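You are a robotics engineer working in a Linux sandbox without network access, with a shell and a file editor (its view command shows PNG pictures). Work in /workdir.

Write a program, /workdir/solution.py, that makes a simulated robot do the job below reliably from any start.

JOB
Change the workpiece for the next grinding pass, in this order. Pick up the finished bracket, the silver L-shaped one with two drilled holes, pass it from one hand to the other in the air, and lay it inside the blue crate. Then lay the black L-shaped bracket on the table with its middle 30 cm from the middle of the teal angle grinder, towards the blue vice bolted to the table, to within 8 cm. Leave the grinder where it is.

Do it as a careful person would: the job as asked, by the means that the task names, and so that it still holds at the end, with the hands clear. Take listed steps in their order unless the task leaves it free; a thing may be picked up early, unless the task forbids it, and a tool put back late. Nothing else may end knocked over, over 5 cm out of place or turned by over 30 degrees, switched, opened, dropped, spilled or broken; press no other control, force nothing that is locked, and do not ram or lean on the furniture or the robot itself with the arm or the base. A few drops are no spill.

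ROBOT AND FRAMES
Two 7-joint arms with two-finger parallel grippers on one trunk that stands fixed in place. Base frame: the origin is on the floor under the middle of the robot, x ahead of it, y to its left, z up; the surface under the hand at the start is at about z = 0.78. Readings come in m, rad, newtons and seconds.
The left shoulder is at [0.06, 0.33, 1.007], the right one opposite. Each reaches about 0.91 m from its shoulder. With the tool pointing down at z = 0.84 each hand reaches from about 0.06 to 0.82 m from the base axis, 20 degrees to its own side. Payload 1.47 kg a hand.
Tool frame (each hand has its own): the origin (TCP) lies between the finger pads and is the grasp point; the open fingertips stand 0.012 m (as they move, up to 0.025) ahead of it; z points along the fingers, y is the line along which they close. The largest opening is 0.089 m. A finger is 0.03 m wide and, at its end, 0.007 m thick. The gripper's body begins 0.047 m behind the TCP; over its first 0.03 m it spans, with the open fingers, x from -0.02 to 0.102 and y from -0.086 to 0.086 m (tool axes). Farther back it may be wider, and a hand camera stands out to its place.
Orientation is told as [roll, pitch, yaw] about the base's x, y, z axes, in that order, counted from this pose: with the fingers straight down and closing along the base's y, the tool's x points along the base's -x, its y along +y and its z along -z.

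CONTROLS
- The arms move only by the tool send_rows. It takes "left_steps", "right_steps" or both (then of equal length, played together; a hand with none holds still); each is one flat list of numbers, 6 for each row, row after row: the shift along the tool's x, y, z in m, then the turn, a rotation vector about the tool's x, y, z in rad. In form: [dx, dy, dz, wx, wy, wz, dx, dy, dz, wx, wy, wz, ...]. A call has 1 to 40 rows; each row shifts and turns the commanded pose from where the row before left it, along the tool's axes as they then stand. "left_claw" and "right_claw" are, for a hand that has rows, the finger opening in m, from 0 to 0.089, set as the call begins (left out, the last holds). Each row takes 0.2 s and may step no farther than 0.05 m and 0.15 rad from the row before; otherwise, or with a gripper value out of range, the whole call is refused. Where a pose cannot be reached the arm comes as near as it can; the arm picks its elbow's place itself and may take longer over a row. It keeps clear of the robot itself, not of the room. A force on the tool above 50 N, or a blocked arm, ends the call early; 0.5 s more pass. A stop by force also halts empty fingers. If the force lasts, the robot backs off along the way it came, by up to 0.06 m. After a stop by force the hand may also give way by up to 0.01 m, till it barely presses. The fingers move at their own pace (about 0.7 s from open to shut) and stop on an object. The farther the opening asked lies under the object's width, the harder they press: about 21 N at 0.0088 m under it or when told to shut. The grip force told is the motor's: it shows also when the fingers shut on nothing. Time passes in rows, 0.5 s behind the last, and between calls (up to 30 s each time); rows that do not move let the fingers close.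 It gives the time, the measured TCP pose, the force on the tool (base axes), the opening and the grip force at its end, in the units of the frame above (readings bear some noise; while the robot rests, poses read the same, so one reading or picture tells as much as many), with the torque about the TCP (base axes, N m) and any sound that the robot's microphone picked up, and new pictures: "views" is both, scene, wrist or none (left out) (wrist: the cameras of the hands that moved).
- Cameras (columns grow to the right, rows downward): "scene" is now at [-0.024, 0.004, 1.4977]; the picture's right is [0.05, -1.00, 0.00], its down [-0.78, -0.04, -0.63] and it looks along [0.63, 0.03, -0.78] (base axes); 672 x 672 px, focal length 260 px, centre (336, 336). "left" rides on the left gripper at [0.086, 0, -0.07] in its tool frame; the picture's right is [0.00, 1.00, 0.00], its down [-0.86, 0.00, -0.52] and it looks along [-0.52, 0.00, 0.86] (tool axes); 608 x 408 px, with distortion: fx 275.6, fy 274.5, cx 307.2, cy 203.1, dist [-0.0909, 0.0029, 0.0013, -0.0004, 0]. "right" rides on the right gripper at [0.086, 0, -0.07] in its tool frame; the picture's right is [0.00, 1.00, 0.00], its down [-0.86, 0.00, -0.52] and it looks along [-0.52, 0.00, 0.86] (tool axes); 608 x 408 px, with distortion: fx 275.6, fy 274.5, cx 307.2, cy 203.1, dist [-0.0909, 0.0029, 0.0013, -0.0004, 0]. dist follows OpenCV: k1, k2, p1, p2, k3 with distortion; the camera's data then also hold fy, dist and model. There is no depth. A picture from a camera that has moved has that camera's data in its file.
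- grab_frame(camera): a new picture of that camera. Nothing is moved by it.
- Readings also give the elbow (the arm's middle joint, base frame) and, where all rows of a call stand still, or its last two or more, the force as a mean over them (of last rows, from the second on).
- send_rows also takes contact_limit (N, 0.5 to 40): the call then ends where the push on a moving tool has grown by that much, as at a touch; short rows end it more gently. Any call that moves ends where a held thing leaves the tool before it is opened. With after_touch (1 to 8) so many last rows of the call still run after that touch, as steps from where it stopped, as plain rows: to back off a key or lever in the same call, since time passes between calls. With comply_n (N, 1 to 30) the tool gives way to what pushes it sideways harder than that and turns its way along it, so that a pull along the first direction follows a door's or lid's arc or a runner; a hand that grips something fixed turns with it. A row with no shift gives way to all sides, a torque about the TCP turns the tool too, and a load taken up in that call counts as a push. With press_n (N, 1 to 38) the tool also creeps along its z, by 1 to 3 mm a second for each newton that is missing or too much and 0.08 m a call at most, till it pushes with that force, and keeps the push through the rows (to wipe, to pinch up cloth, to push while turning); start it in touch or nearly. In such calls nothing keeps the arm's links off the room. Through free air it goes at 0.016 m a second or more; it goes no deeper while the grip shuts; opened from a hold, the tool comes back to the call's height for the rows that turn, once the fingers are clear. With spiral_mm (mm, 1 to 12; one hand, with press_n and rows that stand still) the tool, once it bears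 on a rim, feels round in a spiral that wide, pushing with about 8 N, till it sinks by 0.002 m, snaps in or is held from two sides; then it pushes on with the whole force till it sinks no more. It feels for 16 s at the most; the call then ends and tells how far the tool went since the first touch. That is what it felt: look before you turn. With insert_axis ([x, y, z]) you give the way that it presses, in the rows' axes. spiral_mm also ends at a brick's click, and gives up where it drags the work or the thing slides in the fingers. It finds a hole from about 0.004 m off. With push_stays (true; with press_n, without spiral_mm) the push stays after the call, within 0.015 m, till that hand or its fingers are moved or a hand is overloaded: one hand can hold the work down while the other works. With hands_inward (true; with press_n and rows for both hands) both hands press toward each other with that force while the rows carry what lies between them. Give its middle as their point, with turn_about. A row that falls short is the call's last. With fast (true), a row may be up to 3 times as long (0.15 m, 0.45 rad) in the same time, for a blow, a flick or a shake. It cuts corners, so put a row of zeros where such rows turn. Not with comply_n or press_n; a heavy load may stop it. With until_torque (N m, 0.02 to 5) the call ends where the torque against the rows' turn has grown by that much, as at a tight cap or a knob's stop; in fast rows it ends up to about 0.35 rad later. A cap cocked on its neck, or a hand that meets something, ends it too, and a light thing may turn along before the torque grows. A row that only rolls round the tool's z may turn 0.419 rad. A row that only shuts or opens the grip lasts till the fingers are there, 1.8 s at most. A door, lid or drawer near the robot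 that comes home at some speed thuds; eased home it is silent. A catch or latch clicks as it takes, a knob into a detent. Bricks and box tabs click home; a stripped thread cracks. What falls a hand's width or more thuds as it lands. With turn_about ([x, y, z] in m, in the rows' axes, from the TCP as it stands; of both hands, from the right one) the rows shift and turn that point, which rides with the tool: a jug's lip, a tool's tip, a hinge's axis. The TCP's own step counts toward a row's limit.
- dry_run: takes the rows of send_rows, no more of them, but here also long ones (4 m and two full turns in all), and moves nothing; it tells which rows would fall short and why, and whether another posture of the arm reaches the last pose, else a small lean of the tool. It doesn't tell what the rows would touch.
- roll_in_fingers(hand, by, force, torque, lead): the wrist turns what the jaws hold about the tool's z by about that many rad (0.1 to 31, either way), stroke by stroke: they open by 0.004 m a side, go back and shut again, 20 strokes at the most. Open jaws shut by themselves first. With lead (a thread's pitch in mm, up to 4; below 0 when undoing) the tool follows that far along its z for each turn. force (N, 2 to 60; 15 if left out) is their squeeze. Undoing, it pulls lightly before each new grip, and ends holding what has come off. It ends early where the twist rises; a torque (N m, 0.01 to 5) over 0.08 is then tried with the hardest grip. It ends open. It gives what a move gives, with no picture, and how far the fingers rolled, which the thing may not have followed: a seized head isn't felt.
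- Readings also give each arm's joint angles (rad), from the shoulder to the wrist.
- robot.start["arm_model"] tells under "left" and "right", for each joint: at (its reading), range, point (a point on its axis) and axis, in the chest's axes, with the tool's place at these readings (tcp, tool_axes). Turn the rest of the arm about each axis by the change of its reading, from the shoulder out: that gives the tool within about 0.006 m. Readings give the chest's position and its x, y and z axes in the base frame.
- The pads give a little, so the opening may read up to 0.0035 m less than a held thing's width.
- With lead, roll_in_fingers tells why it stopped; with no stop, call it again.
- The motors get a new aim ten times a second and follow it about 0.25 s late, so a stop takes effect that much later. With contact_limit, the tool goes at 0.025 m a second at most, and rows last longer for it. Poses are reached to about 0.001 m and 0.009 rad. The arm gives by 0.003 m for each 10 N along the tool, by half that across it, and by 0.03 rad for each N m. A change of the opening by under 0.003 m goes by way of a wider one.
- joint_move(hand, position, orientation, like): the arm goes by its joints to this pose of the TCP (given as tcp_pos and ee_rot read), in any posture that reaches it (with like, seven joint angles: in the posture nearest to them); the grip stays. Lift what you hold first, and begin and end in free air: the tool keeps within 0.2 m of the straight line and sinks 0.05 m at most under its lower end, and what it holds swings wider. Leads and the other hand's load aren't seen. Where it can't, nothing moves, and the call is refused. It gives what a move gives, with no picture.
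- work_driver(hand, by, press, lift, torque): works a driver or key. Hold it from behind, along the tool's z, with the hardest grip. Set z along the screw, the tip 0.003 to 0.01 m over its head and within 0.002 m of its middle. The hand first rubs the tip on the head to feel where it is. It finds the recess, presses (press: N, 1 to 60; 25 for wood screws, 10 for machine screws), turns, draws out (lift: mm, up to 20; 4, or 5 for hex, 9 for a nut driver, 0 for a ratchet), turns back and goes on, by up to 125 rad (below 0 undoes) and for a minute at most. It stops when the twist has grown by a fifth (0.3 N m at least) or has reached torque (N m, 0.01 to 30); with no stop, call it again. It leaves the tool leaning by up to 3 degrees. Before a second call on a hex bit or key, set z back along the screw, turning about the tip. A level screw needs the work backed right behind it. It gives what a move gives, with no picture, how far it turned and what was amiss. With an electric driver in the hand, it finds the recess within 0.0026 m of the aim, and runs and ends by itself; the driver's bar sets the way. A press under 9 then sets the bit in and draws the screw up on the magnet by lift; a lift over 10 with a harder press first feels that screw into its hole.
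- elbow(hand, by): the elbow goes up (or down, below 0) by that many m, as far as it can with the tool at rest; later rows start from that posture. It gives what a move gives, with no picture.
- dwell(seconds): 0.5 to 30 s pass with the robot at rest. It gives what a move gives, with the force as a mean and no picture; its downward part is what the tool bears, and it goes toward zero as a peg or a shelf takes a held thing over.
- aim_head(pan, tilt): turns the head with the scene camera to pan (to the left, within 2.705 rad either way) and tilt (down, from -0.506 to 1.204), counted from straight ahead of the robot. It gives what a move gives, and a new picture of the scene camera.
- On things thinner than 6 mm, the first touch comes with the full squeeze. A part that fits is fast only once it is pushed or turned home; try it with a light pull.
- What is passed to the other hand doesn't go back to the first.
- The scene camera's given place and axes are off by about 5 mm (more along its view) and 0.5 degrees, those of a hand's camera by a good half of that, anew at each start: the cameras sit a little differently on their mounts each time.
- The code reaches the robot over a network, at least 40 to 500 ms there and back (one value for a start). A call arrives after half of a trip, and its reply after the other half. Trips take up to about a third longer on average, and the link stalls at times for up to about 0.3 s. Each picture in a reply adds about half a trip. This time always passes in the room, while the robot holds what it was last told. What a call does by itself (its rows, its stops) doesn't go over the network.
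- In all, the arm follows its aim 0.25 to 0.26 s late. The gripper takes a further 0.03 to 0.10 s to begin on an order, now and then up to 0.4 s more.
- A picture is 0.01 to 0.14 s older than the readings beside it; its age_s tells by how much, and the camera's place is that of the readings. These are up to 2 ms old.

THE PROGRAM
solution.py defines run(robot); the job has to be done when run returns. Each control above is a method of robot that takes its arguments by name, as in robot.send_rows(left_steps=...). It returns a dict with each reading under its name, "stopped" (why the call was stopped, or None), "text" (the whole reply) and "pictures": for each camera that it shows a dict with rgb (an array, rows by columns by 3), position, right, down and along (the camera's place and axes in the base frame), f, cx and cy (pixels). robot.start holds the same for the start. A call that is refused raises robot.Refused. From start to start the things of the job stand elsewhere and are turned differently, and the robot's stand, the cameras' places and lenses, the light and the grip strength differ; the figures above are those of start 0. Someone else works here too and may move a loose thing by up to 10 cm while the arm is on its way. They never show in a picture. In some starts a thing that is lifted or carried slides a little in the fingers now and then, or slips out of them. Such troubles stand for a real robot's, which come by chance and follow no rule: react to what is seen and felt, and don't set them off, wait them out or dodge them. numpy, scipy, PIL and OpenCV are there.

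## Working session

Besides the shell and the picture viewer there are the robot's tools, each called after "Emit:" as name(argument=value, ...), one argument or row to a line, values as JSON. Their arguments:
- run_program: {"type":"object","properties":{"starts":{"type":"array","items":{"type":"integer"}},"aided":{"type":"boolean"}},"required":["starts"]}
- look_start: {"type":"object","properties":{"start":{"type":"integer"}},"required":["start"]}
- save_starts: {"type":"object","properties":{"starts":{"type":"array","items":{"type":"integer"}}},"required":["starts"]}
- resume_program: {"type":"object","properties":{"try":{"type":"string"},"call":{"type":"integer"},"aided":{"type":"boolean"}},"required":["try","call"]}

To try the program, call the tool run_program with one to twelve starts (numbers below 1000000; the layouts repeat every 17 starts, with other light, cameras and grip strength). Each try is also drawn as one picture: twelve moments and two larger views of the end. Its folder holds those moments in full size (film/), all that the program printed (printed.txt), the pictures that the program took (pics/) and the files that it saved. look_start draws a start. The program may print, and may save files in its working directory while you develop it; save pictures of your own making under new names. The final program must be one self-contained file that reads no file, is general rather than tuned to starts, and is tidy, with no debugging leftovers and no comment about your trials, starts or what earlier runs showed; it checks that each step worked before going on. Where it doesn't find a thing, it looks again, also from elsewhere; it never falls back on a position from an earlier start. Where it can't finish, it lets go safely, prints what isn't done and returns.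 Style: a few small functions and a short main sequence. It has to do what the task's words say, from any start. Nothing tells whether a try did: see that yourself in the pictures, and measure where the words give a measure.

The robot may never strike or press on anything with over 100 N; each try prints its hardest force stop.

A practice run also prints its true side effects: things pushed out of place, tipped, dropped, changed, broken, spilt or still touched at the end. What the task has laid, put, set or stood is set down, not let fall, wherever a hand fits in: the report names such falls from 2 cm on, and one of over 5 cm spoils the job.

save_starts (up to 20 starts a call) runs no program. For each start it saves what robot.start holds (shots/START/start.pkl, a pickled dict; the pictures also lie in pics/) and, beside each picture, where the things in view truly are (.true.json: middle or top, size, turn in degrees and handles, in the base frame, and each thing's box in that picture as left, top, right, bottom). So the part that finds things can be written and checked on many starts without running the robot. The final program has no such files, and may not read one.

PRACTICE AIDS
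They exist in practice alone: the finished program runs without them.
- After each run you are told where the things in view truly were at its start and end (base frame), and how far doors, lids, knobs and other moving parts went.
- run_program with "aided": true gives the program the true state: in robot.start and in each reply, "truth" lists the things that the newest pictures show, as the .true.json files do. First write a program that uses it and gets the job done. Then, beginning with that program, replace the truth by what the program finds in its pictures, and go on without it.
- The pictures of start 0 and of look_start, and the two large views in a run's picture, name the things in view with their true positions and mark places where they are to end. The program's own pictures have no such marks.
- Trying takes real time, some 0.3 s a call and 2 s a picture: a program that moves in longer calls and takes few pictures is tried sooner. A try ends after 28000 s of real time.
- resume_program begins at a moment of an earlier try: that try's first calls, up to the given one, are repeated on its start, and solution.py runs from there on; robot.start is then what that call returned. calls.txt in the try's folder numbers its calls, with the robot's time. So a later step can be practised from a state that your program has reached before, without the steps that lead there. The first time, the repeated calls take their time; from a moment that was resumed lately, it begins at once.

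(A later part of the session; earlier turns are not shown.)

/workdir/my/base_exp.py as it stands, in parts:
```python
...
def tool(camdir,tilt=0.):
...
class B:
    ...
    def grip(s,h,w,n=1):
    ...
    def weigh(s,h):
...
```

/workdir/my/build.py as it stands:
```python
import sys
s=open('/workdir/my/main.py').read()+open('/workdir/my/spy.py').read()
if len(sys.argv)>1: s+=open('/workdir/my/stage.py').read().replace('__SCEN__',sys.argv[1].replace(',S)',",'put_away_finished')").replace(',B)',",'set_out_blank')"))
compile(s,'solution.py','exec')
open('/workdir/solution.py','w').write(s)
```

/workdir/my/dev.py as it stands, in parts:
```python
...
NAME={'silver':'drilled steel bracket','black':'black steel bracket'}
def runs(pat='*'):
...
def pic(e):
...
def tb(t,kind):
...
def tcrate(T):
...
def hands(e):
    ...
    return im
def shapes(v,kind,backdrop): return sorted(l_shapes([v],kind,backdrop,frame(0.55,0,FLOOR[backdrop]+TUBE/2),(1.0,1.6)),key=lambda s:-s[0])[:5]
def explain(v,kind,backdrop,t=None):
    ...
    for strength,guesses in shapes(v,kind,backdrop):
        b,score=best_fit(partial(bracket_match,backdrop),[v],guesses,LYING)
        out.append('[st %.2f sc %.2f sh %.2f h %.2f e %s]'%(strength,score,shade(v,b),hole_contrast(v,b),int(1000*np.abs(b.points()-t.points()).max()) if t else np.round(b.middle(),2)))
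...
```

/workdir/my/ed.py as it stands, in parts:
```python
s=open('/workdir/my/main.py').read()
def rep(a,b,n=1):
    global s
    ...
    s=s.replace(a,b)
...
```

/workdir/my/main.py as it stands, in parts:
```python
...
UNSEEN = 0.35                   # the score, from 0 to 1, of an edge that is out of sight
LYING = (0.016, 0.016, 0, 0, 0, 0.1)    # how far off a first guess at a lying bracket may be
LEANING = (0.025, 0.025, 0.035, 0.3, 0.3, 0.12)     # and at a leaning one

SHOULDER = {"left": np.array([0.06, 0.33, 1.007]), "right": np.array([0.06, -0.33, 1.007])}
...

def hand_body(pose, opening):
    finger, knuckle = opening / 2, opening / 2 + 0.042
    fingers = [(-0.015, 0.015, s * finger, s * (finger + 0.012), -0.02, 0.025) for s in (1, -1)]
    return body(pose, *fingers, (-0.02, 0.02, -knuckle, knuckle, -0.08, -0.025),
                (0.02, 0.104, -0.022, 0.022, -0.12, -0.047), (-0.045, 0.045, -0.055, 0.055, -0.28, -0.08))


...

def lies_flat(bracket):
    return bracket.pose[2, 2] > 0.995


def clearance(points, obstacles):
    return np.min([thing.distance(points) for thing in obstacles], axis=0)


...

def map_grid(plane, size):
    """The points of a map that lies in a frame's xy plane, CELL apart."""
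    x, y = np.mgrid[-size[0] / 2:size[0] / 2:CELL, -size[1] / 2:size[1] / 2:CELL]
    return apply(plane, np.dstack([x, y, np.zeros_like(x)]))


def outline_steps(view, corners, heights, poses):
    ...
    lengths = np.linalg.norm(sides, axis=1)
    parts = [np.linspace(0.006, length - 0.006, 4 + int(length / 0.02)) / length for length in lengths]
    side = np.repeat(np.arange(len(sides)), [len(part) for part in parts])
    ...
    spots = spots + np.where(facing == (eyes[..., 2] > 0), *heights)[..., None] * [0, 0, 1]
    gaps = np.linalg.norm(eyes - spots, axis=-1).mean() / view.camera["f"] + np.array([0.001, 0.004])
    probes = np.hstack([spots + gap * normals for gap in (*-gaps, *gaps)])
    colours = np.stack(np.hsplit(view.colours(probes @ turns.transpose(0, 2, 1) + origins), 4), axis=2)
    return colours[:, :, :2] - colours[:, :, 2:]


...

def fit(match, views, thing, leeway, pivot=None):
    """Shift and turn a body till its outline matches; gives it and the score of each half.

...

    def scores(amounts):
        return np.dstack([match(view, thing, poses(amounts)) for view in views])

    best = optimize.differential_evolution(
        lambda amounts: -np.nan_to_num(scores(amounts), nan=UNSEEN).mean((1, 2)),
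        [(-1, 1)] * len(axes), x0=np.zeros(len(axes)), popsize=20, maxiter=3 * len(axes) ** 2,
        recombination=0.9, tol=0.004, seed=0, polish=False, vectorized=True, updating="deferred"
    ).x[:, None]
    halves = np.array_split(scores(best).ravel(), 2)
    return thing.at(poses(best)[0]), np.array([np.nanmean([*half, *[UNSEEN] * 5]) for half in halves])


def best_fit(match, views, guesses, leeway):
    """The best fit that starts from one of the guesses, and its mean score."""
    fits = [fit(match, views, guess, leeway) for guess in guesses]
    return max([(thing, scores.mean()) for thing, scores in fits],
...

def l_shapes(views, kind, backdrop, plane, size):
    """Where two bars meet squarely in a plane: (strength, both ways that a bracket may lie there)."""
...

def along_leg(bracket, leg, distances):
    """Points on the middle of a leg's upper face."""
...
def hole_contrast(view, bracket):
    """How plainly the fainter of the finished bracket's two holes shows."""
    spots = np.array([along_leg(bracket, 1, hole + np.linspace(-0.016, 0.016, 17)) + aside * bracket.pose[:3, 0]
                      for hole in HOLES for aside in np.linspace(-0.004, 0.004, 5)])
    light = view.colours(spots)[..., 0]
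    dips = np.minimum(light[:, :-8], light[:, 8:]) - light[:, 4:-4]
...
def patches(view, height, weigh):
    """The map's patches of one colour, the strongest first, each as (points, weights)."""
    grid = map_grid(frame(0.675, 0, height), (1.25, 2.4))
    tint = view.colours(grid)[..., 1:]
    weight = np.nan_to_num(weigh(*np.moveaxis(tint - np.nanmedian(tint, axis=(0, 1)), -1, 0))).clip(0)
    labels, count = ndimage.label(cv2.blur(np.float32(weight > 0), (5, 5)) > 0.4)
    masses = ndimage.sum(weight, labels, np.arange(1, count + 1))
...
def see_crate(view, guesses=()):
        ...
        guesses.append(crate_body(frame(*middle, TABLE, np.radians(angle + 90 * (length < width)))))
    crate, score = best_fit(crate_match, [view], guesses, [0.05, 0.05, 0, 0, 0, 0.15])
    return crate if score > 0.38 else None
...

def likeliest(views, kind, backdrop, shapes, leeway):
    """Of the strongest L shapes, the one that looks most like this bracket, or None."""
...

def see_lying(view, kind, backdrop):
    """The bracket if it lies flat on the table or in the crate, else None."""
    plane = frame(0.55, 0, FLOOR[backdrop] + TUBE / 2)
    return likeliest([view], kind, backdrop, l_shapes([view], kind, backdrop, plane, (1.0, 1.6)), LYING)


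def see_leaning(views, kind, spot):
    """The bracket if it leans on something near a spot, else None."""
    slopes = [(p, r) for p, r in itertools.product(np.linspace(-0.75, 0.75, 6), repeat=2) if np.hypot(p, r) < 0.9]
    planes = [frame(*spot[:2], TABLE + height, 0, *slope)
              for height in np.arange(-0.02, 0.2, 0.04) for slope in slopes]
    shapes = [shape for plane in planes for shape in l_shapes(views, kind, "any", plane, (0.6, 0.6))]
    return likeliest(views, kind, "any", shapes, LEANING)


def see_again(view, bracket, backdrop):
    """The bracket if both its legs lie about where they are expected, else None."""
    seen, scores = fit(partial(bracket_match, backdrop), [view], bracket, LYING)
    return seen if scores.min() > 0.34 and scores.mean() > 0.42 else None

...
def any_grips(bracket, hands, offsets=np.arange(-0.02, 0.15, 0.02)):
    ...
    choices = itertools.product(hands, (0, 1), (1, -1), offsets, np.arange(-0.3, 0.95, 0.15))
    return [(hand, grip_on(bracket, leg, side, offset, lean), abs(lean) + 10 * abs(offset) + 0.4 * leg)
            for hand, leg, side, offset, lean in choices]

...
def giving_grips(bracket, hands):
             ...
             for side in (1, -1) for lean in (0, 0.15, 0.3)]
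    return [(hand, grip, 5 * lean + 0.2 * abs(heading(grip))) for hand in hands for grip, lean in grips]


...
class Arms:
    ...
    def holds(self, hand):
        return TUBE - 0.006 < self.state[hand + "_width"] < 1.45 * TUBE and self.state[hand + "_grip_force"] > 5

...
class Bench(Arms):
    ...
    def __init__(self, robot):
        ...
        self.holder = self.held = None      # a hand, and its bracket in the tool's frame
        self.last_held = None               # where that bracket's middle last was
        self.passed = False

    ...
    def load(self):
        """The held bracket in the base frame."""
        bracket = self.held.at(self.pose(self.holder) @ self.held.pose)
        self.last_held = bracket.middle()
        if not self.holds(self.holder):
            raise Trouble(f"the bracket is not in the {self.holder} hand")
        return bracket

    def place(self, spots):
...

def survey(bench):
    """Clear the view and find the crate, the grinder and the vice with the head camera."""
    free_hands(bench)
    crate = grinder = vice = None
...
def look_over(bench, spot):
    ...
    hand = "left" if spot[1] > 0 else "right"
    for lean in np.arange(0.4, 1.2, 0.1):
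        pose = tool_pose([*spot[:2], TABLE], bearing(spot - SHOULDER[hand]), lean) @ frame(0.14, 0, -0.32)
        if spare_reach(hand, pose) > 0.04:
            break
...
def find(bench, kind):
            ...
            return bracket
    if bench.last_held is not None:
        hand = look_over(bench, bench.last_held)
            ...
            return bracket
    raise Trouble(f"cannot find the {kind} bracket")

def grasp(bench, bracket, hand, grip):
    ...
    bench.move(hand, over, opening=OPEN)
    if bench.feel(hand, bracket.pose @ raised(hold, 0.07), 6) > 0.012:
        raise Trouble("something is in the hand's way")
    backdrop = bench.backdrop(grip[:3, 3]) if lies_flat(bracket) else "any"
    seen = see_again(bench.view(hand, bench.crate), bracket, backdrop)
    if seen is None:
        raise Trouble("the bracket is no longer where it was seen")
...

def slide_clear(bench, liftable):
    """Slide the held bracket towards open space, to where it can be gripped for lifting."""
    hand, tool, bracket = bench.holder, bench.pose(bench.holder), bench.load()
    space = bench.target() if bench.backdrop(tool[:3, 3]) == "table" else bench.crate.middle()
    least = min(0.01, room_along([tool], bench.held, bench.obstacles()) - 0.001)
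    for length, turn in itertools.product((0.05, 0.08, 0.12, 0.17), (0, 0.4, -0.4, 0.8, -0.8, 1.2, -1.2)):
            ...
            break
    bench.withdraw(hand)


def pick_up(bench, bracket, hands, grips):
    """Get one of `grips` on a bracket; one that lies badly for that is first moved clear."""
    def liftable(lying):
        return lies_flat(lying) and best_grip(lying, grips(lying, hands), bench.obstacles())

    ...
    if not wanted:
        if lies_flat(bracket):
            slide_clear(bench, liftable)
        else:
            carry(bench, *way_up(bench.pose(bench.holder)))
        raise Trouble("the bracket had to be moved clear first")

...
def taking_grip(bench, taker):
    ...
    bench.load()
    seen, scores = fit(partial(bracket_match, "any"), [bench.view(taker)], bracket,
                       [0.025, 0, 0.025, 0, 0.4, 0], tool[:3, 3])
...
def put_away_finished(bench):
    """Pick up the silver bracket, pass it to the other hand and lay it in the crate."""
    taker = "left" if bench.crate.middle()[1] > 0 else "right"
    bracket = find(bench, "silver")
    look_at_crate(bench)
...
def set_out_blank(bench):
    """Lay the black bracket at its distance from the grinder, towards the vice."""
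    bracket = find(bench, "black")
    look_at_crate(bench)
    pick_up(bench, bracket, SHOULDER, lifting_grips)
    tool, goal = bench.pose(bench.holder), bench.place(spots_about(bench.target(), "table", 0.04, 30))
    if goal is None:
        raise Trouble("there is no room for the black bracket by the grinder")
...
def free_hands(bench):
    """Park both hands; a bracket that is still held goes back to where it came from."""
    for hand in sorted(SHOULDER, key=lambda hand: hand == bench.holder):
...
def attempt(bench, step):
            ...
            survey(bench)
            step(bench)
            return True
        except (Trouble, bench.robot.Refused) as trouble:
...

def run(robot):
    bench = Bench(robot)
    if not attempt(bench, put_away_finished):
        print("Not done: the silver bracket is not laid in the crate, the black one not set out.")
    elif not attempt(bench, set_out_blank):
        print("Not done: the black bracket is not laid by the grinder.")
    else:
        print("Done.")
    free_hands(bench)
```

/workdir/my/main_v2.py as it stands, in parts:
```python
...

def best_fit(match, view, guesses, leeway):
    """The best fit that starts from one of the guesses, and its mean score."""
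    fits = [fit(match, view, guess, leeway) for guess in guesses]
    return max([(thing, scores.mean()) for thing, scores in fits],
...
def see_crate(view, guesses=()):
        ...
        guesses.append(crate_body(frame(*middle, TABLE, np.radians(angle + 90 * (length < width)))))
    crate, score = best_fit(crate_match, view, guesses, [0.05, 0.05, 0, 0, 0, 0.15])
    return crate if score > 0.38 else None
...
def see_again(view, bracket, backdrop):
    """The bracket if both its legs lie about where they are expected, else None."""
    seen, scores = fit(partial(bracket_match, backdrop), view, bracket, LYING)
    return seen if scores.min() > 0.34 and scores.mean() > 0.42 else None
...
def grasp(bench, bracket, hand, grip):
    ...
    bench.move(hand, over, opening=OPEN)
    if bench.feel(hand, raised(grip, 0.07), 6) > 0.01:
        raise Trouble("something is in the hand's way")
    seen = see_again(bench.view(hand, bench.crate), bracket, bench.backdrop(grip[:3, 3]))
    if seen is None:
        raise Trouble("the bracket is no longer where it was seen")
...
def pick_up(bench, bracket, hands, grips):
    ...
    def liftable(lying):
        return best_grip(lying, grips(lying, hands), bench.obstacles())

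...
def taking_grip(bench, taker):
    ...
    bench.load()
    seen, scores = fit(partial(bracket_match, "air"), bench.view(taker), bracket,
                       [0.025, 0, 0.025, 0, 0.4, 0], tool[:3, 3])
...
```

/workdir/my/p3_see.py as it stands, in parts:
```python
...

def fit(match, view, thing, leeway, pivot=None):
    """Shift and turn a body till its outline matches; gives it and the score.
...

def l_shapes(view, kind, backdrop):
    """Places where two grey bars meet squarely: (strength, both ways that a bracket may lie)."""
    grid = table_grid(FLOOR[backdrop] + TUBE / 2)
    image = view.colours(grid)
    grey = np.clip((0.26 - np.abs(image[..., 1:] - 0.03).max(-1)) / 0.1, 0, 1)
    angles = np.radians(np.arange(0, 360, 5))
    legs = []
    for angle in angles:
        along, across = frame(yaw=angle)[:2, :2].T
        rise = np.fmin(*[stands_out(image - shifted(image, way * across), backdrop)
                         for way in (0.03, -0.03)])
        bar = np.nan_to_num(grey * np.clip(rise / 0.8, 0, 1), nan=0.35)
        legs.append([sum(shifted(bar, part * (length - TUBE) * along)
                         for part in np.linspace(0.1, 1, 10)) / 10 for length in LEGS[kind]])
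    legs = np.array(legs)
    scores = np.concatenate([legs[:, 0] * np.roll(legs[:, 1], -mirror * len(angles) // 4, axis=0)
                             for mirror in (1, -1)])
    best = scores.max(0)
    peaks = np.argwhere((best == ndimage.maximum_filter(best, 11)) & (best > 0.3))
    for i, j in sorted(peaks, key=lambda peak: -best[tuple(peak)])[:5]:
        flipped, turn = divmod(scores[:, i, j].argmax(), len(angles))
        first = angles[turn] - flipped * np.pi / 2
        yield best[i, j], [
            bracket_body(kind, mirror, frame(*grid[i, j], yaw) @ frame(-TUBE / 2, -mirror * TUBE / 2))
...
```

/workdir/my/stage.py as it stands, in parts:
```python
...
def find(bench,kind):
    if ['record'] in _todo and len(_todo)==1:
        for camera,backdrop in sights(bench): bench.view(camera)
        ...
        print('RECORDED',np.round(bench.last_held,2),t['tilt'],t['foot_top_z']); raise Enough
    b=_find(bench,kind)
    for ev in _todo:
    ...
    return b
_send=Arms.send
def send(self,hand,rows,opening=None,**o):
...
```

```bash
cd /workdir/my; cp main.py main_v3.py; cat > e20.py <<'E'
exec(open('ed.py').read())
rep('''LYING = (0.016, 0.016, 0, 0, 0, 0.1)    # how far off a first guess at a lying bracket may be
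LEANING = (0.025, 0.025, 0.035, 0.3, 0.3, 0.12)     # and at a leaning one
''','''LYING = (0.016, 0.016, 0, 0, 0, 0.1)    # how far off a first guess at a lying bracket may be
''')
between('def lies_flat(bracket):','def clearance(','')
rep('''def map_grid(plane, size):
    """The points of a map that lies in a frame's xy plane, CELL apart."""
    x, y = np.mgrid[-size[0] / 2:size[0] / 2:CELL, -size[1] / 2:size[1] / 2:CELL]
    return apply(plane, np.dstack([x, y, np.zeros_like(x)]))
''','''def map_grid(height, ahead, aside):
    """The points of a level map in front of the robot, CELL apart."""
    x, y = np.mgrid[0.05:ahead:CELL, -aside:aside:CELL]
    return np.dstack([x, y, np.full_like(x, height)])
''')
rep('def fit(match, views, thing, leeway, pivot=None):','def fit(match, view, thing, leeway, pivot=None):')
rep('''    def scores(amounts):
        return np.dstack([match(view, thing, poses(amounts)) for view in views])

    best = optimize.differential_evolution(
        lambda amounts: -np.nan_to_num(scores(amounts), nan=UNSEEN).mean((1, 2)),
        [(-1, 1)] * len(axes), x0=np.zeros(len(axes)), popsize=20, maxiter=3 * len(axes) ** 2,
        recombination=0.9, tol=0.004, seed=0, polish=False, vectorized=True, updating="deferred"
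    ).x[:, None]
    halves = np.array_split(scores(best).ravel(), 2)
    return thing.at(poses(best)[0]), np.array([np.nanmean([*half, *[UNSEEN] * 5]) for half in halves])
''','''    def misfit(amounts):
        return -np.nan_to_num(match(view, thing, poses(amounts)), nan=UNSEEN).mean((1, 2))

    best = poses(optimize.differential_evolution(
        misfit, [(-1, 1)] * len(axes), x0=np.zeros(len(axes)), maxiter=3 * len(axes) ** 2,
        popsize=20, recombination=0.9, tol=0.004, seed=0, polish=False, vectorized=True,
        updating="deferred").x[:, None])
    halves = np.array_split(match(view, thing, best).ravel(), 2)
    return thing.at(best[0]), np.array([np.nanmean([*half, *[UNSEEN] * 5]) for half in halves])
''')
rep('def best_fit(match, views, guesses, leeway):','def best_fit(match, view, guesses, leeway):')
rep('fits = [fit(match, views, guess, leeway)','fits = [fit(match, view, guess, leeway)')
between('def l_shapes(','def along_leg(','''def l_shapes(view, kind, backdrop):
    """Where two bars meet squarely: (strength, both ways that a bracket may lie there)."""
    grid = map_grid(FLOOR[backdrop] + TUBE / 2, 1.05, 0.8)
    image = view.colours(grid)
    angles = np.radians(np.arange(0, 360, 5))
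    legs = []
    for angle in angles:
        bar = bars(image, angle, backdrop)
        legs.append([sum(shifted(bar, part * (length - TUBE) * unit(angle))
                         for part in np.linspace(0.1, 1, 10)) / 10 for length in LEGS[kind]])
    legs = np.array(legs)
    scores = np.concatenate([legs[:, 0] * np.roll(legs[:, 1], -mirror * len(angles) // 4, axis=0)
                             for mirror in (1, -1)])
    best = scores.max(0)
    for i, j in np.argwhere((best == ndimage.maximum_filter(best, 11)) & (best > 0.3)):
        flipped, turn = divmod(scores[:, i, j].argmax(), len(angles))
        joint = frame(*grid[i, j], yaw=angles[turn] - flipped * np.pi / 2)
        corner = joint @ frame(-TUBE / 2, -TUBE / 2)
        yield best[i, j], [bracket_body(kind, 1, corner),
                           bracket_body(kind, -1, corner @ frame(yaw=np.pi / 2))]


''')
rep('grid = map_grid(frame(0.675, 0, height), (1.25, 2.4))','grid = map_grid(height, 1.3, 1.2)')
rep('best_fit(crate_match, [view], guesses','best_fit(crate_match, view, guesses')
between('def likeliest(','def see_again(','''def see_lying(view, kind, backdrop):
    """Of the L shapes on the table or in the crate, the one most like this bracket, or None."""
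    best, most = None, 0.28
    for strength, guesses in sorted(l_shapes(view, kind, backdrop), key=lambda l: -l[0])[:5]:
        bracket, score = best_fit(partial(bracket_match, backdrop), view, guesses, LYING)
        silver = np.interp(shade(view, bracket), [-0.55, -0.3], [0, 1])
        if hole_contrast(view, bracket) > 0.18:
            silver = 1.7
        merit = strength * score * (silver if kind == "silver" else 1 - silver)
        if score > 0.46 and merit > most:
            best, most = bracket, merit
    return best


''')
rep('fit(partial(bracket_match, backdrop), [view], bracket, LYING)','fit(partial(bracket_match, backdrop), view, bracket, LYING)')
rep('''        self.last_held = None               # where that bracket's middle last was
''','')
rep('''        bracket = self.held.at(self.pose(self.holder) @ self.held.pose)
        self.last_held = bracket.middle()
        if not self.holds(self.holder):
            raise Trouble(f"the bracket is not in the {self.holder} hand")
        return bracket
''','''        if not self.holds(self.holder):
            raise Trouble(f"the bracket is not in the {self.holder} hand")
        return self.held.at(self.pose(self.holder) @ self.held.pose)
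''')
between('    if bench.last_held is not None:','    raise Trouble(f"cannot find the {kind}','')
rep('''    backdrop = bench.backdrop(grip[:3, 3]) if lies_flat(bracket) else "any"
    seen = see_again(bench.view(hand, bench.crate), bracket, backdrop)
''','''    seen = see_again(bench.view(hand, bench.crate), bracket, bench.backdrop(grip[:3, 3]))
''')
rep('bench.feel(hand, bracket.pose @ raised(hold, 0.07), 6)','bench.feel(hand, raised(grip, 0.07), 6)')
rep('return lies_flat(lying) and best_grip(','return best_grip(')
rep('''        if lies_flat(bracket):
            slide_clear(bench, liftable)
        else:
            carry(bench, *way_up(bench.pose(bench.holder)))
''','''        slide_clear(bench, liftable)
''')
rep('[bench.view(taker)], bracket,','bench.view(taker), bracket,')
rep('''lay it in the crate."""
    taker =''','''lay it in the crate."""
    survey(bench)
    taker =''')
rep('''towards the vice."""
    bracket = find''','''towards the vice."""
    survey(bench)
    bracket = find''')
rep('''            survey(bench)
            step(bench)
''','''            step(bench)
''')
rep('"""Park both hands; a bracket that is still held goes back to where it came from."""','"""Park both hands; a bracket that is still held is first laid on free table."""')
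between('def run(robot):',None,'''def run(robot):
    bench = Bench(robot)
    put_away = attempt(bench, put_away_finished)
    set_out = put_away and attempt(bench, set_out_blank)
    hands_clear = attempt(bench, free_hands)
    for done, what in ((put_away, "silver bracket passed from hand to hand and laid in the crate"),
                       (set_out, "black bracket laid between the grinder and the vice"),
                       (hands_clear, "hands taken clear")):
        print("Done:" if done else "Not done:", what)
''')
save()
E
python e20.py; python - <<'E'
s=open('/workdir/my/dev.py').read()
s=s.replace("l_shapes([v],kind,backdrop,frame(0.55,0,FLOOR[backdrop]+TUBE/2),(1.0,1.6))","l_shapes(v,kind,backdrop)").replace("[v],guesses","v,guesses")
open('/workdir/my/dev.py','w').write(s)
E
wc -l main.py; awk 'length>100{print FILENAME": "FNR": "length}' main.py; cat t11.py; ls t*.py; python -m pyflakes main.py
```

```text
908 main.py
main.py: 147: 106
main.py: 215: 103
main.py: 224: 101
main.py: 226: 103
main.py: 341: 112
main.py: 352: 102
main.py: 464: 103
main.py: 477: 104
main.py: 561: 112
main.py: 669: 106
main.py: 696: 102
main.py: 734: 106
main.py: 738: 106
main.py: 861: 102
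exec(open('dev.py').read())
def merits(v,kind,backdrop,t):
    tr=None; fa=[(0,)]
    for st,gs in shapes(v,kind,backdrop):
        b,sc=best_fit(partial(bracket_match,backdrop),[v],gs,LYING); sh=shade(v,b); h=hole_contrast(v,b)
        s=1.7 if h>.18 else np.interp(sh,[-.55,-.3],[0,1]); m=np.nan_to_num(st*sc*(s if kind=='silver' else 1-s))
        e=np.abs(b.points()-t.points()).max(); r=(m,st,sc,sh,h,e)
        if np.linalg.norm(b.middle()-t.middle())<0.05 and tr is None: tr=r
        else: fa.append(r)
    f=lambda r:'none' if r is None else ' '.join('%.2f'%x for x in r[:5])+(' e%d'%(r[5]*1000) if len(r)>5 else '')
    return f(tr).ljust(32)+' | false '+f(max(fa))
if __name__=='__main__':
  for n,L in runs(sys.argv[1]):
    seen=set()
    for e in L:
        if e['tag'] in('S/find','B/find') and (e['tag'],e['camera']) not in seen:
            seen.add((e['tag'],e['camera'])); kind='silver' if e['tag'][0]=='S' else 'black'
            T=e['truth'] or TR.truth(int(n.split('start')[1])%17)
            v=View(pic(e),hands(e)+[tcrate(T).grown(.01)])
            print(e['tag'][0],e['camera'][0],n[9:].ljust(4),merits(v,kind,'table',tb(T[NAME[kind]],kind)),flush=True)
t1.py
t10.py
t11.py
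t12.py
t13.py
t2.py
t3.py
t4.py
t5.py
t6.py
t7.py
t8.py
t9.py
t_plan.py
truth.py
python3.13: No module named pyflakes
```

```bash
cd /workdir/my; cat > t14.py <<'E'
exec(open('dev.py').read())
cv2.setNumThreads(1)
rng=np.random.default_rng(0)
TRUE=[];FALSE=[]
for n,L in runs(sys.argv[1]):
    seen=set()
    for e in L:
        if e['tag'] in('S/grasp','B/grasp') and (e['truth'] or e['tag'] not in seen):
            seen.add(e['tag']); kind='silver' if e['tag'][0]=='S' else 'black'
            T=e['truth'] or TR.truth(int(n.split('start')[1])%17)
            t=tb(T[NAME[kind]],kind); v=View(pic(e),hands(e)+[tcrate(T)])
            b,sc=fit(partial(bracket_match,'table'),v,t.at(t.pose@frame(.003,-.003,0,.01)),LYING)
            TRUE.append((kind,n,sc.min(),sc.mean(),np.abs(b.points()-t.points()).max()))
            for k in range(14):
                a=rng.uniform(0,6.3) if k>5 else [0,np.pi,np.pi/2,-np.pi/2,0,np.pi][k]; d=rng.uniform(.025,.1)
                b,sc=fit(partial(bracket_match,'table'),v,t.at(t.pose@frame(*d*unit(a))),LYING)
                FALSE.append((kind,n,sc.min(),sc.mean(),np.abs(b.points()-t.points()).max(),round(np.degrees(a)),round(d,3)))
for kind in('silver','black'):
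    X=[x for x in TRUE if x[0]==kind]; print(kind,len(X),'max err',max(x[4] for x in X))
    for x in sorted(X,key=lambda x:x[2])[:5]: print('  true',x[1],np.round(x[2:],3))
    Y=[x for x in FALSE if x[0]==kind and x[4]>.018]; A=[x for x in Y if x[2]>.34 and x[3]>.42]; print('  false accepted',len(A),'of',len(Y))
    for x in sorted(A,key=lambda x:-x[2])[:10]: print('  false',x[1],np.round(x[2:],3).tolist())
pickle.dump((TRUE,FALSE),open('t14_%s.pk'%sys.argv[2],'wb'))
E
(timeout 550 python t14.py '00[5-8]*' a > o1.txt 2>&1 &  timeout 550 python t14.py '0[01][901]*' b > o2.txt 2>&1; wait); cat o1.txt o2.txt
```

```text
Traceback (most recent call last):
  File "/workdir/my/t14.py", line 19, in <module>
    X=[x for x in TRUE if x[0]==kind]; print(kind,len(X),'max err',max(x[4] for x in X))
                                                                   ~~~^^^^^^^^^^^^^^^^^
ValueError: max() iterable argument is empty
```

```bash
cd /workdir/my; python - <<'E'
exec(open('dev.py').read())
for p in ['006_start1','008_start30','009_start34','011_start1001']:
    for n,L in runs(p): print(n,[(e['tag'],e['camera'][0]) for e in L])
n,L=next(runs('011_start1001'))
e=[e for e in L if e['tag']=='S/grasp'][0]
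T=TR.truth(1001%17); t=tb(T[NAME['silver']],'silver'); v=View(pic(e),hands(e)+[tcrate(T)])
t0=time.time(); b,sc=fit(partial(bracket_match,'table'),v,t,LYING); print(time.time()-t0,sc)
E
ls t14*
```

```text
006_start1 [('survey', 's'), ('crate', 'l'), ('view_silver', 'r'), ('view_silver', 's'), ('low_silver', 'r'), ('lift', 'r'), ('lift', 's'), ('lift', 'r'), ('lift', 's'), ('pass', 'l'), ('pass', 'r'), ('pass', 's'), ('pass', 'l'), ('pass', 's'), ('pass', 'l'), ('passed', 'r'), ('passed', 'l'), ('passed', 's'), ('passed', 'l'), ('passed', 's'), ('tocrate', 'l'), ('tocrate', 's'), ('tocrate', 'l'), ('incrate', 'l'), ('after_silver', 's'), ('view_black', 'r'), ('view_black', 's'), ('low_black', 'r'), ('carry_black', 'r'), ('carry_black', 's'), ('carry_black', 'r'), ('end', 'r'), ('end', 's')]
008_start30 [('', 's'), ('', 's'), ('', 'l'), ('', 'r'), ('', 'r'), ('', 'l'), ('', 'l'), ('', 'l'), ('', 's'), ('', 's'), ('', 'l'), ('', 'l'), ('', 'l'), ('', 's'), ('', 's')]
009_start34 [('survey', 's'), ('S/find', 's'), ('S/find', 'l'), ('S/look_at_crate', 'l'), ('S/grasp', 'r'), ('S/hand_over/taking_grip', 'l'), ('S/lay_in_crate', 's'), ('S/look_at_crate', 'l'), ('S', 'l'), ('survey', 's'), ('B/find', 's'), ('B/find', 'l'), ('B/look_at_crate', 'l'), ('B/grasp', 'r'), ('B/survey', 's'), ('B/find', 's'), ('B/find', 'l')]
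011_start1001 [('survey', 's'), ('S/find', 's'), ('S/find', 'l'), ('S/look_at_crate', 'l'), ('S/grasp', 'r'), ('S/hand_over/taking_grip', 'l'), ('S/lay_in_crate', 's'), ('S/look_at_crate', 'l'), ('S', 'l'), ('survey', 's'), ('B/find', 's'), ('B/find', 'r'), ('B/look_at_crate', 'l'), ('B/grasp', 'r'), ('B/survey', 's'), ('B/find', 's'), ('B/find', 'l')]
0.7603750228881836 [0.63970433 0.56884393]
t14.py
```

```bash
cd /workdir/my; export OMP_NUM_THREADS=1 OPENBLAS_NUM_THREADS=1; sed -i 's/range(14)/range(10)/' t14.py; (timeout 560 python t14.py '0[01][90]*' a > o1.txt 2>&1 &  timeout 560 python t14.py '011*' b > o2.txt 2>&1; wait); cat o1.txt o2.txt
```

```text
silver 18 max err 0.007319028737019173
  true 009_start44 [0.392 0.51  0.005]
  true 010_start52 [0.414 0.551 0.003]
  true 010_start54 [0.477 0.558 0.005]
  true 009_start37 [0.479 0.561 0.006]
  true 010_start54 [0.486 0.557 0.002]
  false accepted 3 of 174
  false 010_start52 [0.368, 0.444, 0.091, -90.0, 0.1]
  false 010_start57 [0.35, 0.422, 0.101, 180.0, 0.093]
  false 010_start52 [0.342, 0.493, 0.023, 189.0, 0.032]
black 13 max err 0.007035296898320498
  true 010_start52 [0.35  0.504 0.005]
  true 010_start55 [0.468 0.528 0.006]
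  true 010_start52 [0.482 0.547 0.006]
  true 010_start55 [0.546 0.549 0.004]
  true 010_start57 [0.561 0.595 0.002]
  false accepted 14 of 124
  false 010_start52 [0.42, 0.49, 0.037, 180.0, 0.055]
  false 010_start52 [0.42, 0.446, 0.036, 0.0, 0.049]
  false 010_start52 [0.419, 0.489, 0.037, 180.0, 0.054]
  false 010_start55 [0.374, 0.435, 0.032, 180.0, 0.033]
  false 010_start55 [0.373, 0.436, 0.032, 180.0, 0.026]
  false 010_start55 [0.362, 0.431, 0.031, 172.0, 0.044]
  false 010_start55 [0.362, 0.431, 0.031, 180.0, 0.036]
  false 010_start53 [0.36, 0.425, 0.075, 180.0, 0.089]
  false 009_start37 [0.35, 0.44, 0.076, 180.0, 0.072]
  false 009_start44 [0.35, 0.464, 0.032, 180.0, 0.042]
silver 12 max err 0.0058358186572363135
  true 011_start7007 [0.501 0.577 0.003]
  true 011_start654321 [0.551 0.592 0.004]
  true 011_start999983 [0.562 0.597 0.004]
  true 011_start1001 [0.568 0.603 0.003]
  true 011_start9009 [0.569 0.607 0.004]
  false accepted 1 of 112
  false 011_start1001 [0.399, 0.455, 0.08, 180.0, 0.093]
black 12 max err 0.005664957015631522
  true 011_start3003 [0.577 0.61  0.005]
  true 011_start4004 [0.579 0.586 0.004]
  true 011_start8008 [0.579 0.621 0.003]
  true 011_start999983 [0.58  0.605 0.002]
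  true 011_start6006 [0.613 0.645 0.004]
  false accepted 8 of 119
  false 011_start8008 [0.38, 0.519, 0.018, 180.0, 0.033]
  false 011_start654321 [0.36, 0.435, 0.026, 90.0, 0.03]
  false 011_start3003 [0.35, 0.443, 0.075, 180.0, 0.087]
  false 011_start3003 [0.35, 0.439, 0.08, 180.0, 0.094]
  false 011_start6006 [0.35, 0.439, 0.096, 180.0, 0.093]
  false 011_start7007 [0.35, 0.427, 0.085, 180.0, 0.099]
  false 011_start8008 [0.35, 0.444, 0.068, 180.0, 0.089]
  false 011_start3003 [0.34, 0.454, 0.021, 222.0, 0.027]
```

```bash
cd /workdir/my; cat > e21.py <<'E'
exec(open('ed.py').read())
rep('scores.mean() > 0.42 else','scores.mean() > 0.45 else')
rep('''                (0.02, 0.104, -0.022, 0.022, -0.12, -0.047), (-0.045, 0.045, -0.055, 0.055, -0.28, -0.08))''',
'''                (0.02, 0.104, -0.022, 0.022, -0.12, -0.047),
                (-0.045, 0.045, -0.055, 0.055, -0.28, -0.08))''')
rep('''def hand_body(pose, opening):
''','''def hand_body(pose, opening):
    """Fingers, knuckles, camera and wrist."""
''')
rep('''    parts = [np.linspace(0.006, length - 0.006, 4 + int(length / 0.02)) / length for length in lengths]''',
'''    parts = [np.linspace(0.006, span - 0.006, 4 + int(span / 0.02)) / span for span in lengths]''')
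rep('''    colours = np.stack(np.hsplit(view.colours(probes @ turns.transpose(0, 2, 1) + origins), 4), axis=2)
''','''    probes = probes @ turns.transpose(0, 2, 1) + origins
    colours = np.stack(np.hsplit(view.colours(probes), 4), axis=2)
''')
rep('''    gaps = np.linalg.norm(eyes - spots, axis=-1).mean() / view.camera["f"] + np.array([0.001, 0.004])
''','''    pixel = np.linalg.norm(eyes - spots, axis=-1).mean() / view.camera["f"]
    gaps = pixel + np.array([0.001, 0.004])
''')
rep('''    spots = np.array([along_leg(bracket, 1, hole + np.linspace(-0.016, 0.016, 17)) + aside * bracket.pose[:3, 0]
                      for hole in HOLES for aside in np.linspace(-0.004, 0.004, 5)])
''','''    lines = [along_leg(bracket, 1, hole + np.linspace(-0.016, 0.016, 17)) for hole in HOLES]
    spots = np.array([points + aside * bracket.pose[:3, 0]
                      for points in lines for aside in np.linspace(-0.004, 0.004, 5)])
''')
rep('''    weight = np.nan_to_num(weigh(*np.moveaxis(tint - np.nanmedian(tint, axis=(0, 1)), -1, 0))).clip(0)
''','''    tint -= np.nanmedian(tint, axis=(0, 1))
    weight = np.nan_to_num(weigh(tint[..., 0], tint[..., 1])).clip(0)
''')
rep('''    return [(hand, grip_on(bracket, leg, side, offset, lean), abs(lean) + 10 * abs(offset) + 0.4 * leg)
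            for hand, leg, side, offset, lean in choices]''','''    return [(hand, grip_on(bracket, leg, side, off, lean), abs(lean) + 10 * abs(off) + 0.4 * leg)
            for hand, leg, side, off, lean in choices]''')
rep('''    return [(hand, grip, 5 * lean + 0.2 * abs(heading(grip))) for hand in hands for grip, lean in grips]''',
'''    return [(hand, grip, 5 * lean + 0.2 * abs(heading(grip)))
            for hand in hands for grip, lean in grips]''')
rep('''        return TUBE - 0.006 < self.state[hand + "_width"] < 1.45 * TUBE and self.state[hand + "_grip_force"] > 5''',
'''        width, force = self.state[hand + "_width"], self.state[hand + "_grip_force"]
        return TUBE - 0.006 < width < 1.45 * TUBE and force > 5''')
rep('''    for lean in np.arange(0.4, 1.2, 0.1):
        pose = tool_pose([*spot[:2], TABLE], bearing(spot - SHOULDER[hand]), lean) @ frame(0.14, 0, -0.32)
''','''    facing = bearing(spot - SHOULDER[hand])
    for lean in np.arange(0.4, 1.2, 0.1):
        pose = tool_pose([*spot[:2], TABLE], facing, lean) @ frame(0.14, 0, -0.32)
''')
between('    least = min(0.01, room_along([tool]','    bench.withdraw(hand)\n\n\ndef pick_up','''    room = partial(room_along, held=bench.held, obstacles=bench.obstacles())
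    least = min(0.01, room([tool]) - 0.001)
    turns = sorted(np.linspace(-1.2, 1.2, 7), key=abs)
    for length, turn in itertools.product((0.05, 0.08, 0.12, 0.17), turns):
        way = unit(bearing(space - tool[:3, 3]) + turn)
        short, full = frame(*(length - 0.025) * way), frame(*length * way)
        goal = full @ tool
        if (strain(hand, [goal]) < np.inf and room(line(hand, tool, goal, 0.01)) > least
                and all(liftable(bracket.at(shift @ bracket.pose)) for shift in (short, full))):
            carry(bench, goal, contact_limit=12)
            break
''')
rep('''    tool, goal = bench.pose(bench.holder), bench.place(spots_about(bench.target(), "table", 0.04, 30))
''','''    tool = bench.pose(bench.holder)
    goal = bench.place(spots_about(bench.target(), "table", 0.04, 30))
''')
rep('''    for strength, guesses in sorted(l_shapes(view, kind, backdrop), key=lambda l: -l[0])[:5]:
''','''    shapes = sorted(l_shapes(view, kind, backdrop), key=lambda shape: -shape[0])
    for strength, guesses in shapes[:5]:
''')
save()
E
python e21.py; awk 'length>100{print FILENAME": "FNR": "length}' main.py
python - <<'E'
s=open('/workdir/my/stage.py').read()
i=s.index("    if ['record']"); j=s.index("    b=_find(bench,kind)")
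s=s[:i]+s[j:]
s=s.replace("_send=Arms.send","""_lay=lay_in_crate
def lay_in_crate(bench):
    for ev in _todo:
        if ev[0]=='crate':
            _todo.remove(ev); print('STAGED',ev); bench.crate=bench.crate.at(frame(*ev[1])@bench.crate.pose); break
    _lay(bench)
_send=Arms.send""")
open('/workdir/my/stage.py','w').write(s)
E
python build.py "{54:[('drop','set_down',0.85,S)],66:[('drop','set_down',0.3,S)],72:[('stale','silver',(0.05,0)),('stale','black',(-0.08,0))],73:[('crate',(0.07,-0.07)),('stale','silver',(-0.09,0.0))],74:[('crate',(-0.03,0.095)),('drop','set_down',0.1,B)],75:[('drop','set_down',0.6,S),('drop','set_out_blank',0.5,B)]}"
```

```text
main.py: 706: 102
```

Emit:
run_program(
  starts=[54,66,72,73,74,75],
  aided=true,
)

```text
start 54: the program ran to its end; ended at 207 s after 63 calls; force stops 0; side effects: none; picture: runs/013_start54/film.png
truly, at the start (base frame, m): drilled steel bracket middle [0.3, 0.039, 0.793], turned 80.0 degrees; finished parts crate middle [0.401, 0.43, 0.842], turned -90.0 degrees; black steel bracket middle [0.729, 0.179, 0.793], turned -10.0 degrees; work table top [0.6, 0.0, 0.78], turned -90.0 degrees; grinder switch middle [0.339, -0.166, 0.832], slid to -0.0 (shut 0.0, open 0.01); spindle lock button middle [0.426, -0.195, 0.87], slid to -0.0 (shut 0.0, open 0.004); angle grinder middle [0.323, -0.202, 0.824], turned 9.0 degrees; tube offcut middle [0.655, 0.6, 0.792], turned 10.0 degrees; spigot tube middle [0.71, 0.535, 0.79], turned 7.0 degrees; coarse grinding disc middle [0.443, -0.183, 0.797], turned 9.0 degrees
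truly, at the end (base frame, m): drilled steel bracket middle [0.452, 0.425, 0.807], turned -50.0 degrees; finished parts crate middle [0.401, 0.43, 0.842], turned -90.0 degrees; black steel bracket middle [0.485, 0.051, 0.793], turned -110.0 degrees; work table top [0.6, 0.0, 0.78], turned -90.0 degrees
truly, parts that move: grinder switch slides from 0 (shut) to 10 (open) mm: -0 at the start, -0 to -0 on the way, -0 at the end; spindle lock button slides from 0 (shut) to 4 (open) mm: -0 at the start, -0 to -0 on the way, -0 at the end
STAGED ['drop', 'set_down', 0.85, 'put_away_finished'] [0.376 0.472 0.84 ]
Done: silver bracket passed from hand to hand and laid in the crate
Done: black bracket laid between the grinder and the vice
Done: hands taken clear

start 66: the program ran to its end; ended at 278 s after 88 calls; force stops 0; side effects: none; picture: runs/013_start66/film.png
truly, at the start (base frame, m): drilled steel bracket middle [0.335, 0.0, 0.793], turned -83.0 degrees; finished parts crate middle [0.401, 0.38, 0.842], turned -90.0 degrees; black steel bracket middle [0.677, -0.038, 0.793], turned -45.0 degrees; work table top [0.6, -0.05, 0.78], turned -90.0 degrees; spindle lock button middle [0.427, -0.245, 0.87], slid to -0.0 (shut 0.0, open 0.004); grinder switch middle [0.34, -0.215, 0.832], slid to -0.0 (shut 0.0, open 0.01); angle grinder middle [0.324, -0.251, 0.824], turned 9.0 degrees; coarse grinding disc middle [0.444, -0.233, 0.797], turned 9.0 degrees; tube offcut middle [0.655, 0.55, 0.792], turned 10.0 degrees; spigot tube middle [0.71, 0.485, 0.79], turned 7.0 degrees; tube offcut middle [0.74, 0.57, 0.792], turned -70.0 degrees; tube offcut middle [0.7, 0.635, 0.792], turned -30.0 degrees
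truly, at the end (base frame, m): drilled steel bracket middle [0.41, 0.41, 0.807], turned -1.0 degrees; finished parts crate middle [0.401, 0.38, 0.842], turned -90.0 degrees; black steel bracket middle [0.485, 0.009, 0.793], turned -4.0 degrees; work table top [0.6, -0.05, 0.78], turned -90.0 degrees
truly, parts that move: spindle lock button slides from 0 (shut) to 4 (open) mm: -0 at the start, -0 to -0 on the way, -0 at the end; grinder switch slides from 0 (shut) to 10 (open) mm: -0 at the start, -0 to -0 on the way, -0 at the end
STAGED ['drop', 'set_down', 0.3, 'put_away_finished'] [0.442 0.38  0.955]
Setback: the bracket is not in the left hand.
Done: silver bracket passed from hand to hand and laid in the crate
Done: black bracket laid between the grinder and the vice
Done: hands taken clear

start 72: the program ran to its end; ended at 266 s after 90 calls; force stops 0; side effects: none; picture: runs/013_start72/film.png
truly, at the start (base frame, m): drilled steel bracket middle [0.335, 0.05, 0.793], turned -83.0 degrees; finished parts crate middle [0.401, 0.43, 0.842], turned -90.0 degrees; black steel bracket middle [0.78, -0.011, 0.793], turned -90.0 degrees; work table top [0.6, 0.0, 0.78], turned -90.0 degrees; spindle lock button middle [0.426, -0.195, 0.87], slid to -0.0 (shut 0.0, open 0.004); grinder switch middle [0.339, -0.166, 0.832], slid to -0.0 (shut 0.0, open 0.01); angle grinder middle [0.323, -0.202, 0.824], turned 9.0 degrees; coarse grinding disc middle [0.443, -0.183, 0.797], turned 9.0 degrees
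truly, at the end (base frame, m): drilled steel bracket middle [0.353, 0.429, 0.808], turned 160.0 degrees; finished parts crate middle [0.401, 0.43, 0.842], turned -90.0 degrees; black steel bracket middle [0.497, 0.049, 0.793], turned -90.0 degrees; work table top [0.6, 0.0, 0.78], turned -90.0 degrees
truly, parts that move: spindle lock button slides from 0 (shut) to 4 (open) mm: -0 at the start, -0 to -0 on the way, -0 at the end; grinder switch slides from 0 (shut) to 10 (open) mm: -0 at the start, -0 to -0 on the way, -0 at the end
STAGED ['stale', 'silver', (0.05, 0)]
Setback: the bracket is no longer where it was seen.
STAGED ['stale', 'black', (-0.08, 0)]
Setback: the bracket is no longer where it was seen.
Done: silver bracket passed from hand to hand and laid in the crate
Done: black bracket laid between the grinder and the vice
Done: hands taken clear

start 73: the program ran to its end; ended at 289 s after 81 calls; force stops 0; side effects: none; picture: runs/013_start73/film.png
truly, at the start (base frame, m): drilled steel bracket middle [0.335, 0.05, 0.793], turned -83.0 degrees; finished parts crate middle [0.401, 0.43, 0.842], turned -90.0 degrees; black steel bracket middle [0.719, 0.243, 0.793], turned 64.0 degrees; work table top [0.6, 0.0, 0.78], turned -90.0 degrees; spindle lock button middle [0.426, -0.195, 0.87], slid to -0.0 (shut 0.0, open 0.004); grinder switch middle [0.339, -0.166, 0.832], slid to -0.0 (shut 0.0, open 0.01); angle grinder middle [0.323, -0.202, 0.824], turned 9.0 degrees; coarse grinding disc middle [0.443, -0.183, 0.797], turned 9.0 degrees; tube offcut middle [0.655, 0.6, 0.792], turned 10.0 degrees; spigot tube middle [0.71, 0.535, 0.79], turned 7.0 degrees
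truly, at the end (base frame, m): drilled steel bracket middle [0.345, 0.435, 0.808], turned 160.0 degrees; finished parts crate middle [0.401, 0.43, 0.842], turned -90.0 degrees; black steel bracket middle [0.469, 0.056, 0.793], turned 63.0 degrees; work table top [0.6, 0.0, 0.78], turned -90.0 degrees
truly, parts that move: spindle lock button slides from 0 (shut) to 4 (open) mm: -0 at the start, -0 to -0 on the way, -0 at the end; grinder switch slides from 0 (shut) to 10 (open) mm: -0 at the start, -0 to -0 on the way, -0 at the end
STAGED ['stale', 'silver', (-0.09, 0.0)]
Setback: the bracket is no longer where it was seen.
STAGED ['crate', (0.07, -0.07)]
Done: silver bracket passed from hand to hand and laid in the crate
Done: black bracket laid between the grinder and the vice
Done: hands taken clear

start 74: the program ran to its end; ended at 273 s after 83 calls; force stops 0; side effects: none; picture: runs/013_start74/film.png
truly, at the start (base frame, m): drilled steel bracket middle [0.291, 0.092, 0.793], turned 80.0 degrees; finished parts crate middle [0.401, 0.43, 0.842], turned -90.0 degrees; black steel bracket middle [0.762, 0.076, 0.793], turned -16.0 degrees; work table top [0.6, 0.0, 0.78], turned -90.0 degrees; spindle lock button middle [0.426, -0.195, 0.87], slid to -0.0 (shut 0.0, open 0.004); grinder switch middle [0.339, -0.166, 0.832], slid to -0.0 (shut 0.0, open 0.01); angle grinder middle [0.323, -0.202, 0.824], turned 9.0 degrees; coarse grinding disc middle [0.443, -0.183, 0.797], turned 9.0 degrees; tube offcut middle [0.655, 0.6, 0.792], turned 10.0 degrees; spigot tube middle [0.71, 0.535, 0.79], turned 7.0 degrees
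truly, at the end (base frame, m): drilled steel bracket middle [0.448, 0.433, 0.807], turned -20.0 degrees; finished parts crate middle [0.401, 0.43, 0.842], turned -90.0 degrees; black steel bracket middle [0.484, 0.058, 0.793], turned -77.0 degrees; work table top [0.6, 0.0, 0.78], turned -90.0 degrees
truly, parts that move: spindle lock button slides from 0 (shut) to 4 (open) mm: -0 at the start, -0 to -0 on the way, -0 at the end; grinder switch slides from 0 (shut) to 10 (open) mm: -0 at the start, -0 to -0 on the way, -0 at the end
STAGED ['crate', (-0.03, 0.095)]
STAGED ['drop', 'set_down', 0.1, 'set_out_blank'] [0.575 0.131 0.846]
Setback: the bracket is not in the left hand.
Done: silver bracket passed from hand to hand and laid in the crate
Done: black bracket laid between the grinder and the vice
Done: hands taken clear

start 75: the program ran to its end; ended at 347 s after 123 calls; force stops 0; side effects: bracket was dropped, not set down; drilled steel bracket was let fall 7 cm into its place; picture: runs/013_start75/film.png
truly, at the start (base frame, m): drilled steel bracket middle [0.335, 0.05, 0.793], turned -83.0 degrees; finished parts crate middle [0.401, 0.43, 0.842], turned -90.0 degrees; black steel bracket middle [0.673, 0.044, 0.793], turned -177.0 degrees; work table top [0.6, 0.0, 0.78], turned -90.0 degrees; spindle lock button middle [0.426, -0.195, 0.87], slid to -0.0 (shut 0.0, open 0.004); grinder switch middle [0.339, -0.166, 0.832], slid to -0.0 (shut 0.0, open 0.01); angle grinder middle [0.323, -0.202, 0.824], turned 9.0 degrees; coarse grinding disc middle [0.443, -0.183, 0.797], turned 9.0 degrees
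truly, at the end (base frame, m): drilled steel bracket middle [0.337, 0.434, 0.808], turned 151.0 degrees; finished parts crate middle [0.4, 0.43, 0.842], turned -90.0 degrees; black steel bracket middle [0.483, 0.064, 0.793], turned -101.0 degrees; work table top [0.6, 0.0, 0.78], turned -90.0 degrees
truly, parts that move: spindle lock button slides from 0 (shut) to 4 (open) mm: -0 at the start, -0 to -0 on the way, -0 at the end; grinder switch slides from 0 (shut) to 10 (open) mm: -0 at the start, -0 to -0 on the way, -0 at the end
Setback: the bracket had to be moved clear first.
STAGED ['drop', 'set_down', 0.6, 'put_away_finished'] [0.423 0.417 0.889]
Setback: the bracket is not in the left hand.
STAGED ['drop', 'set_out_blank', 0.5, 'set_out_blank'] [ 0.696 -0.056  1.017]
Setback: the bracket is not in the right hand.
Done: silver bracket passed from hand to hand and laid in the crate
Done: black bracket laid between the grinder and the vice
Done: hands taken clear
```

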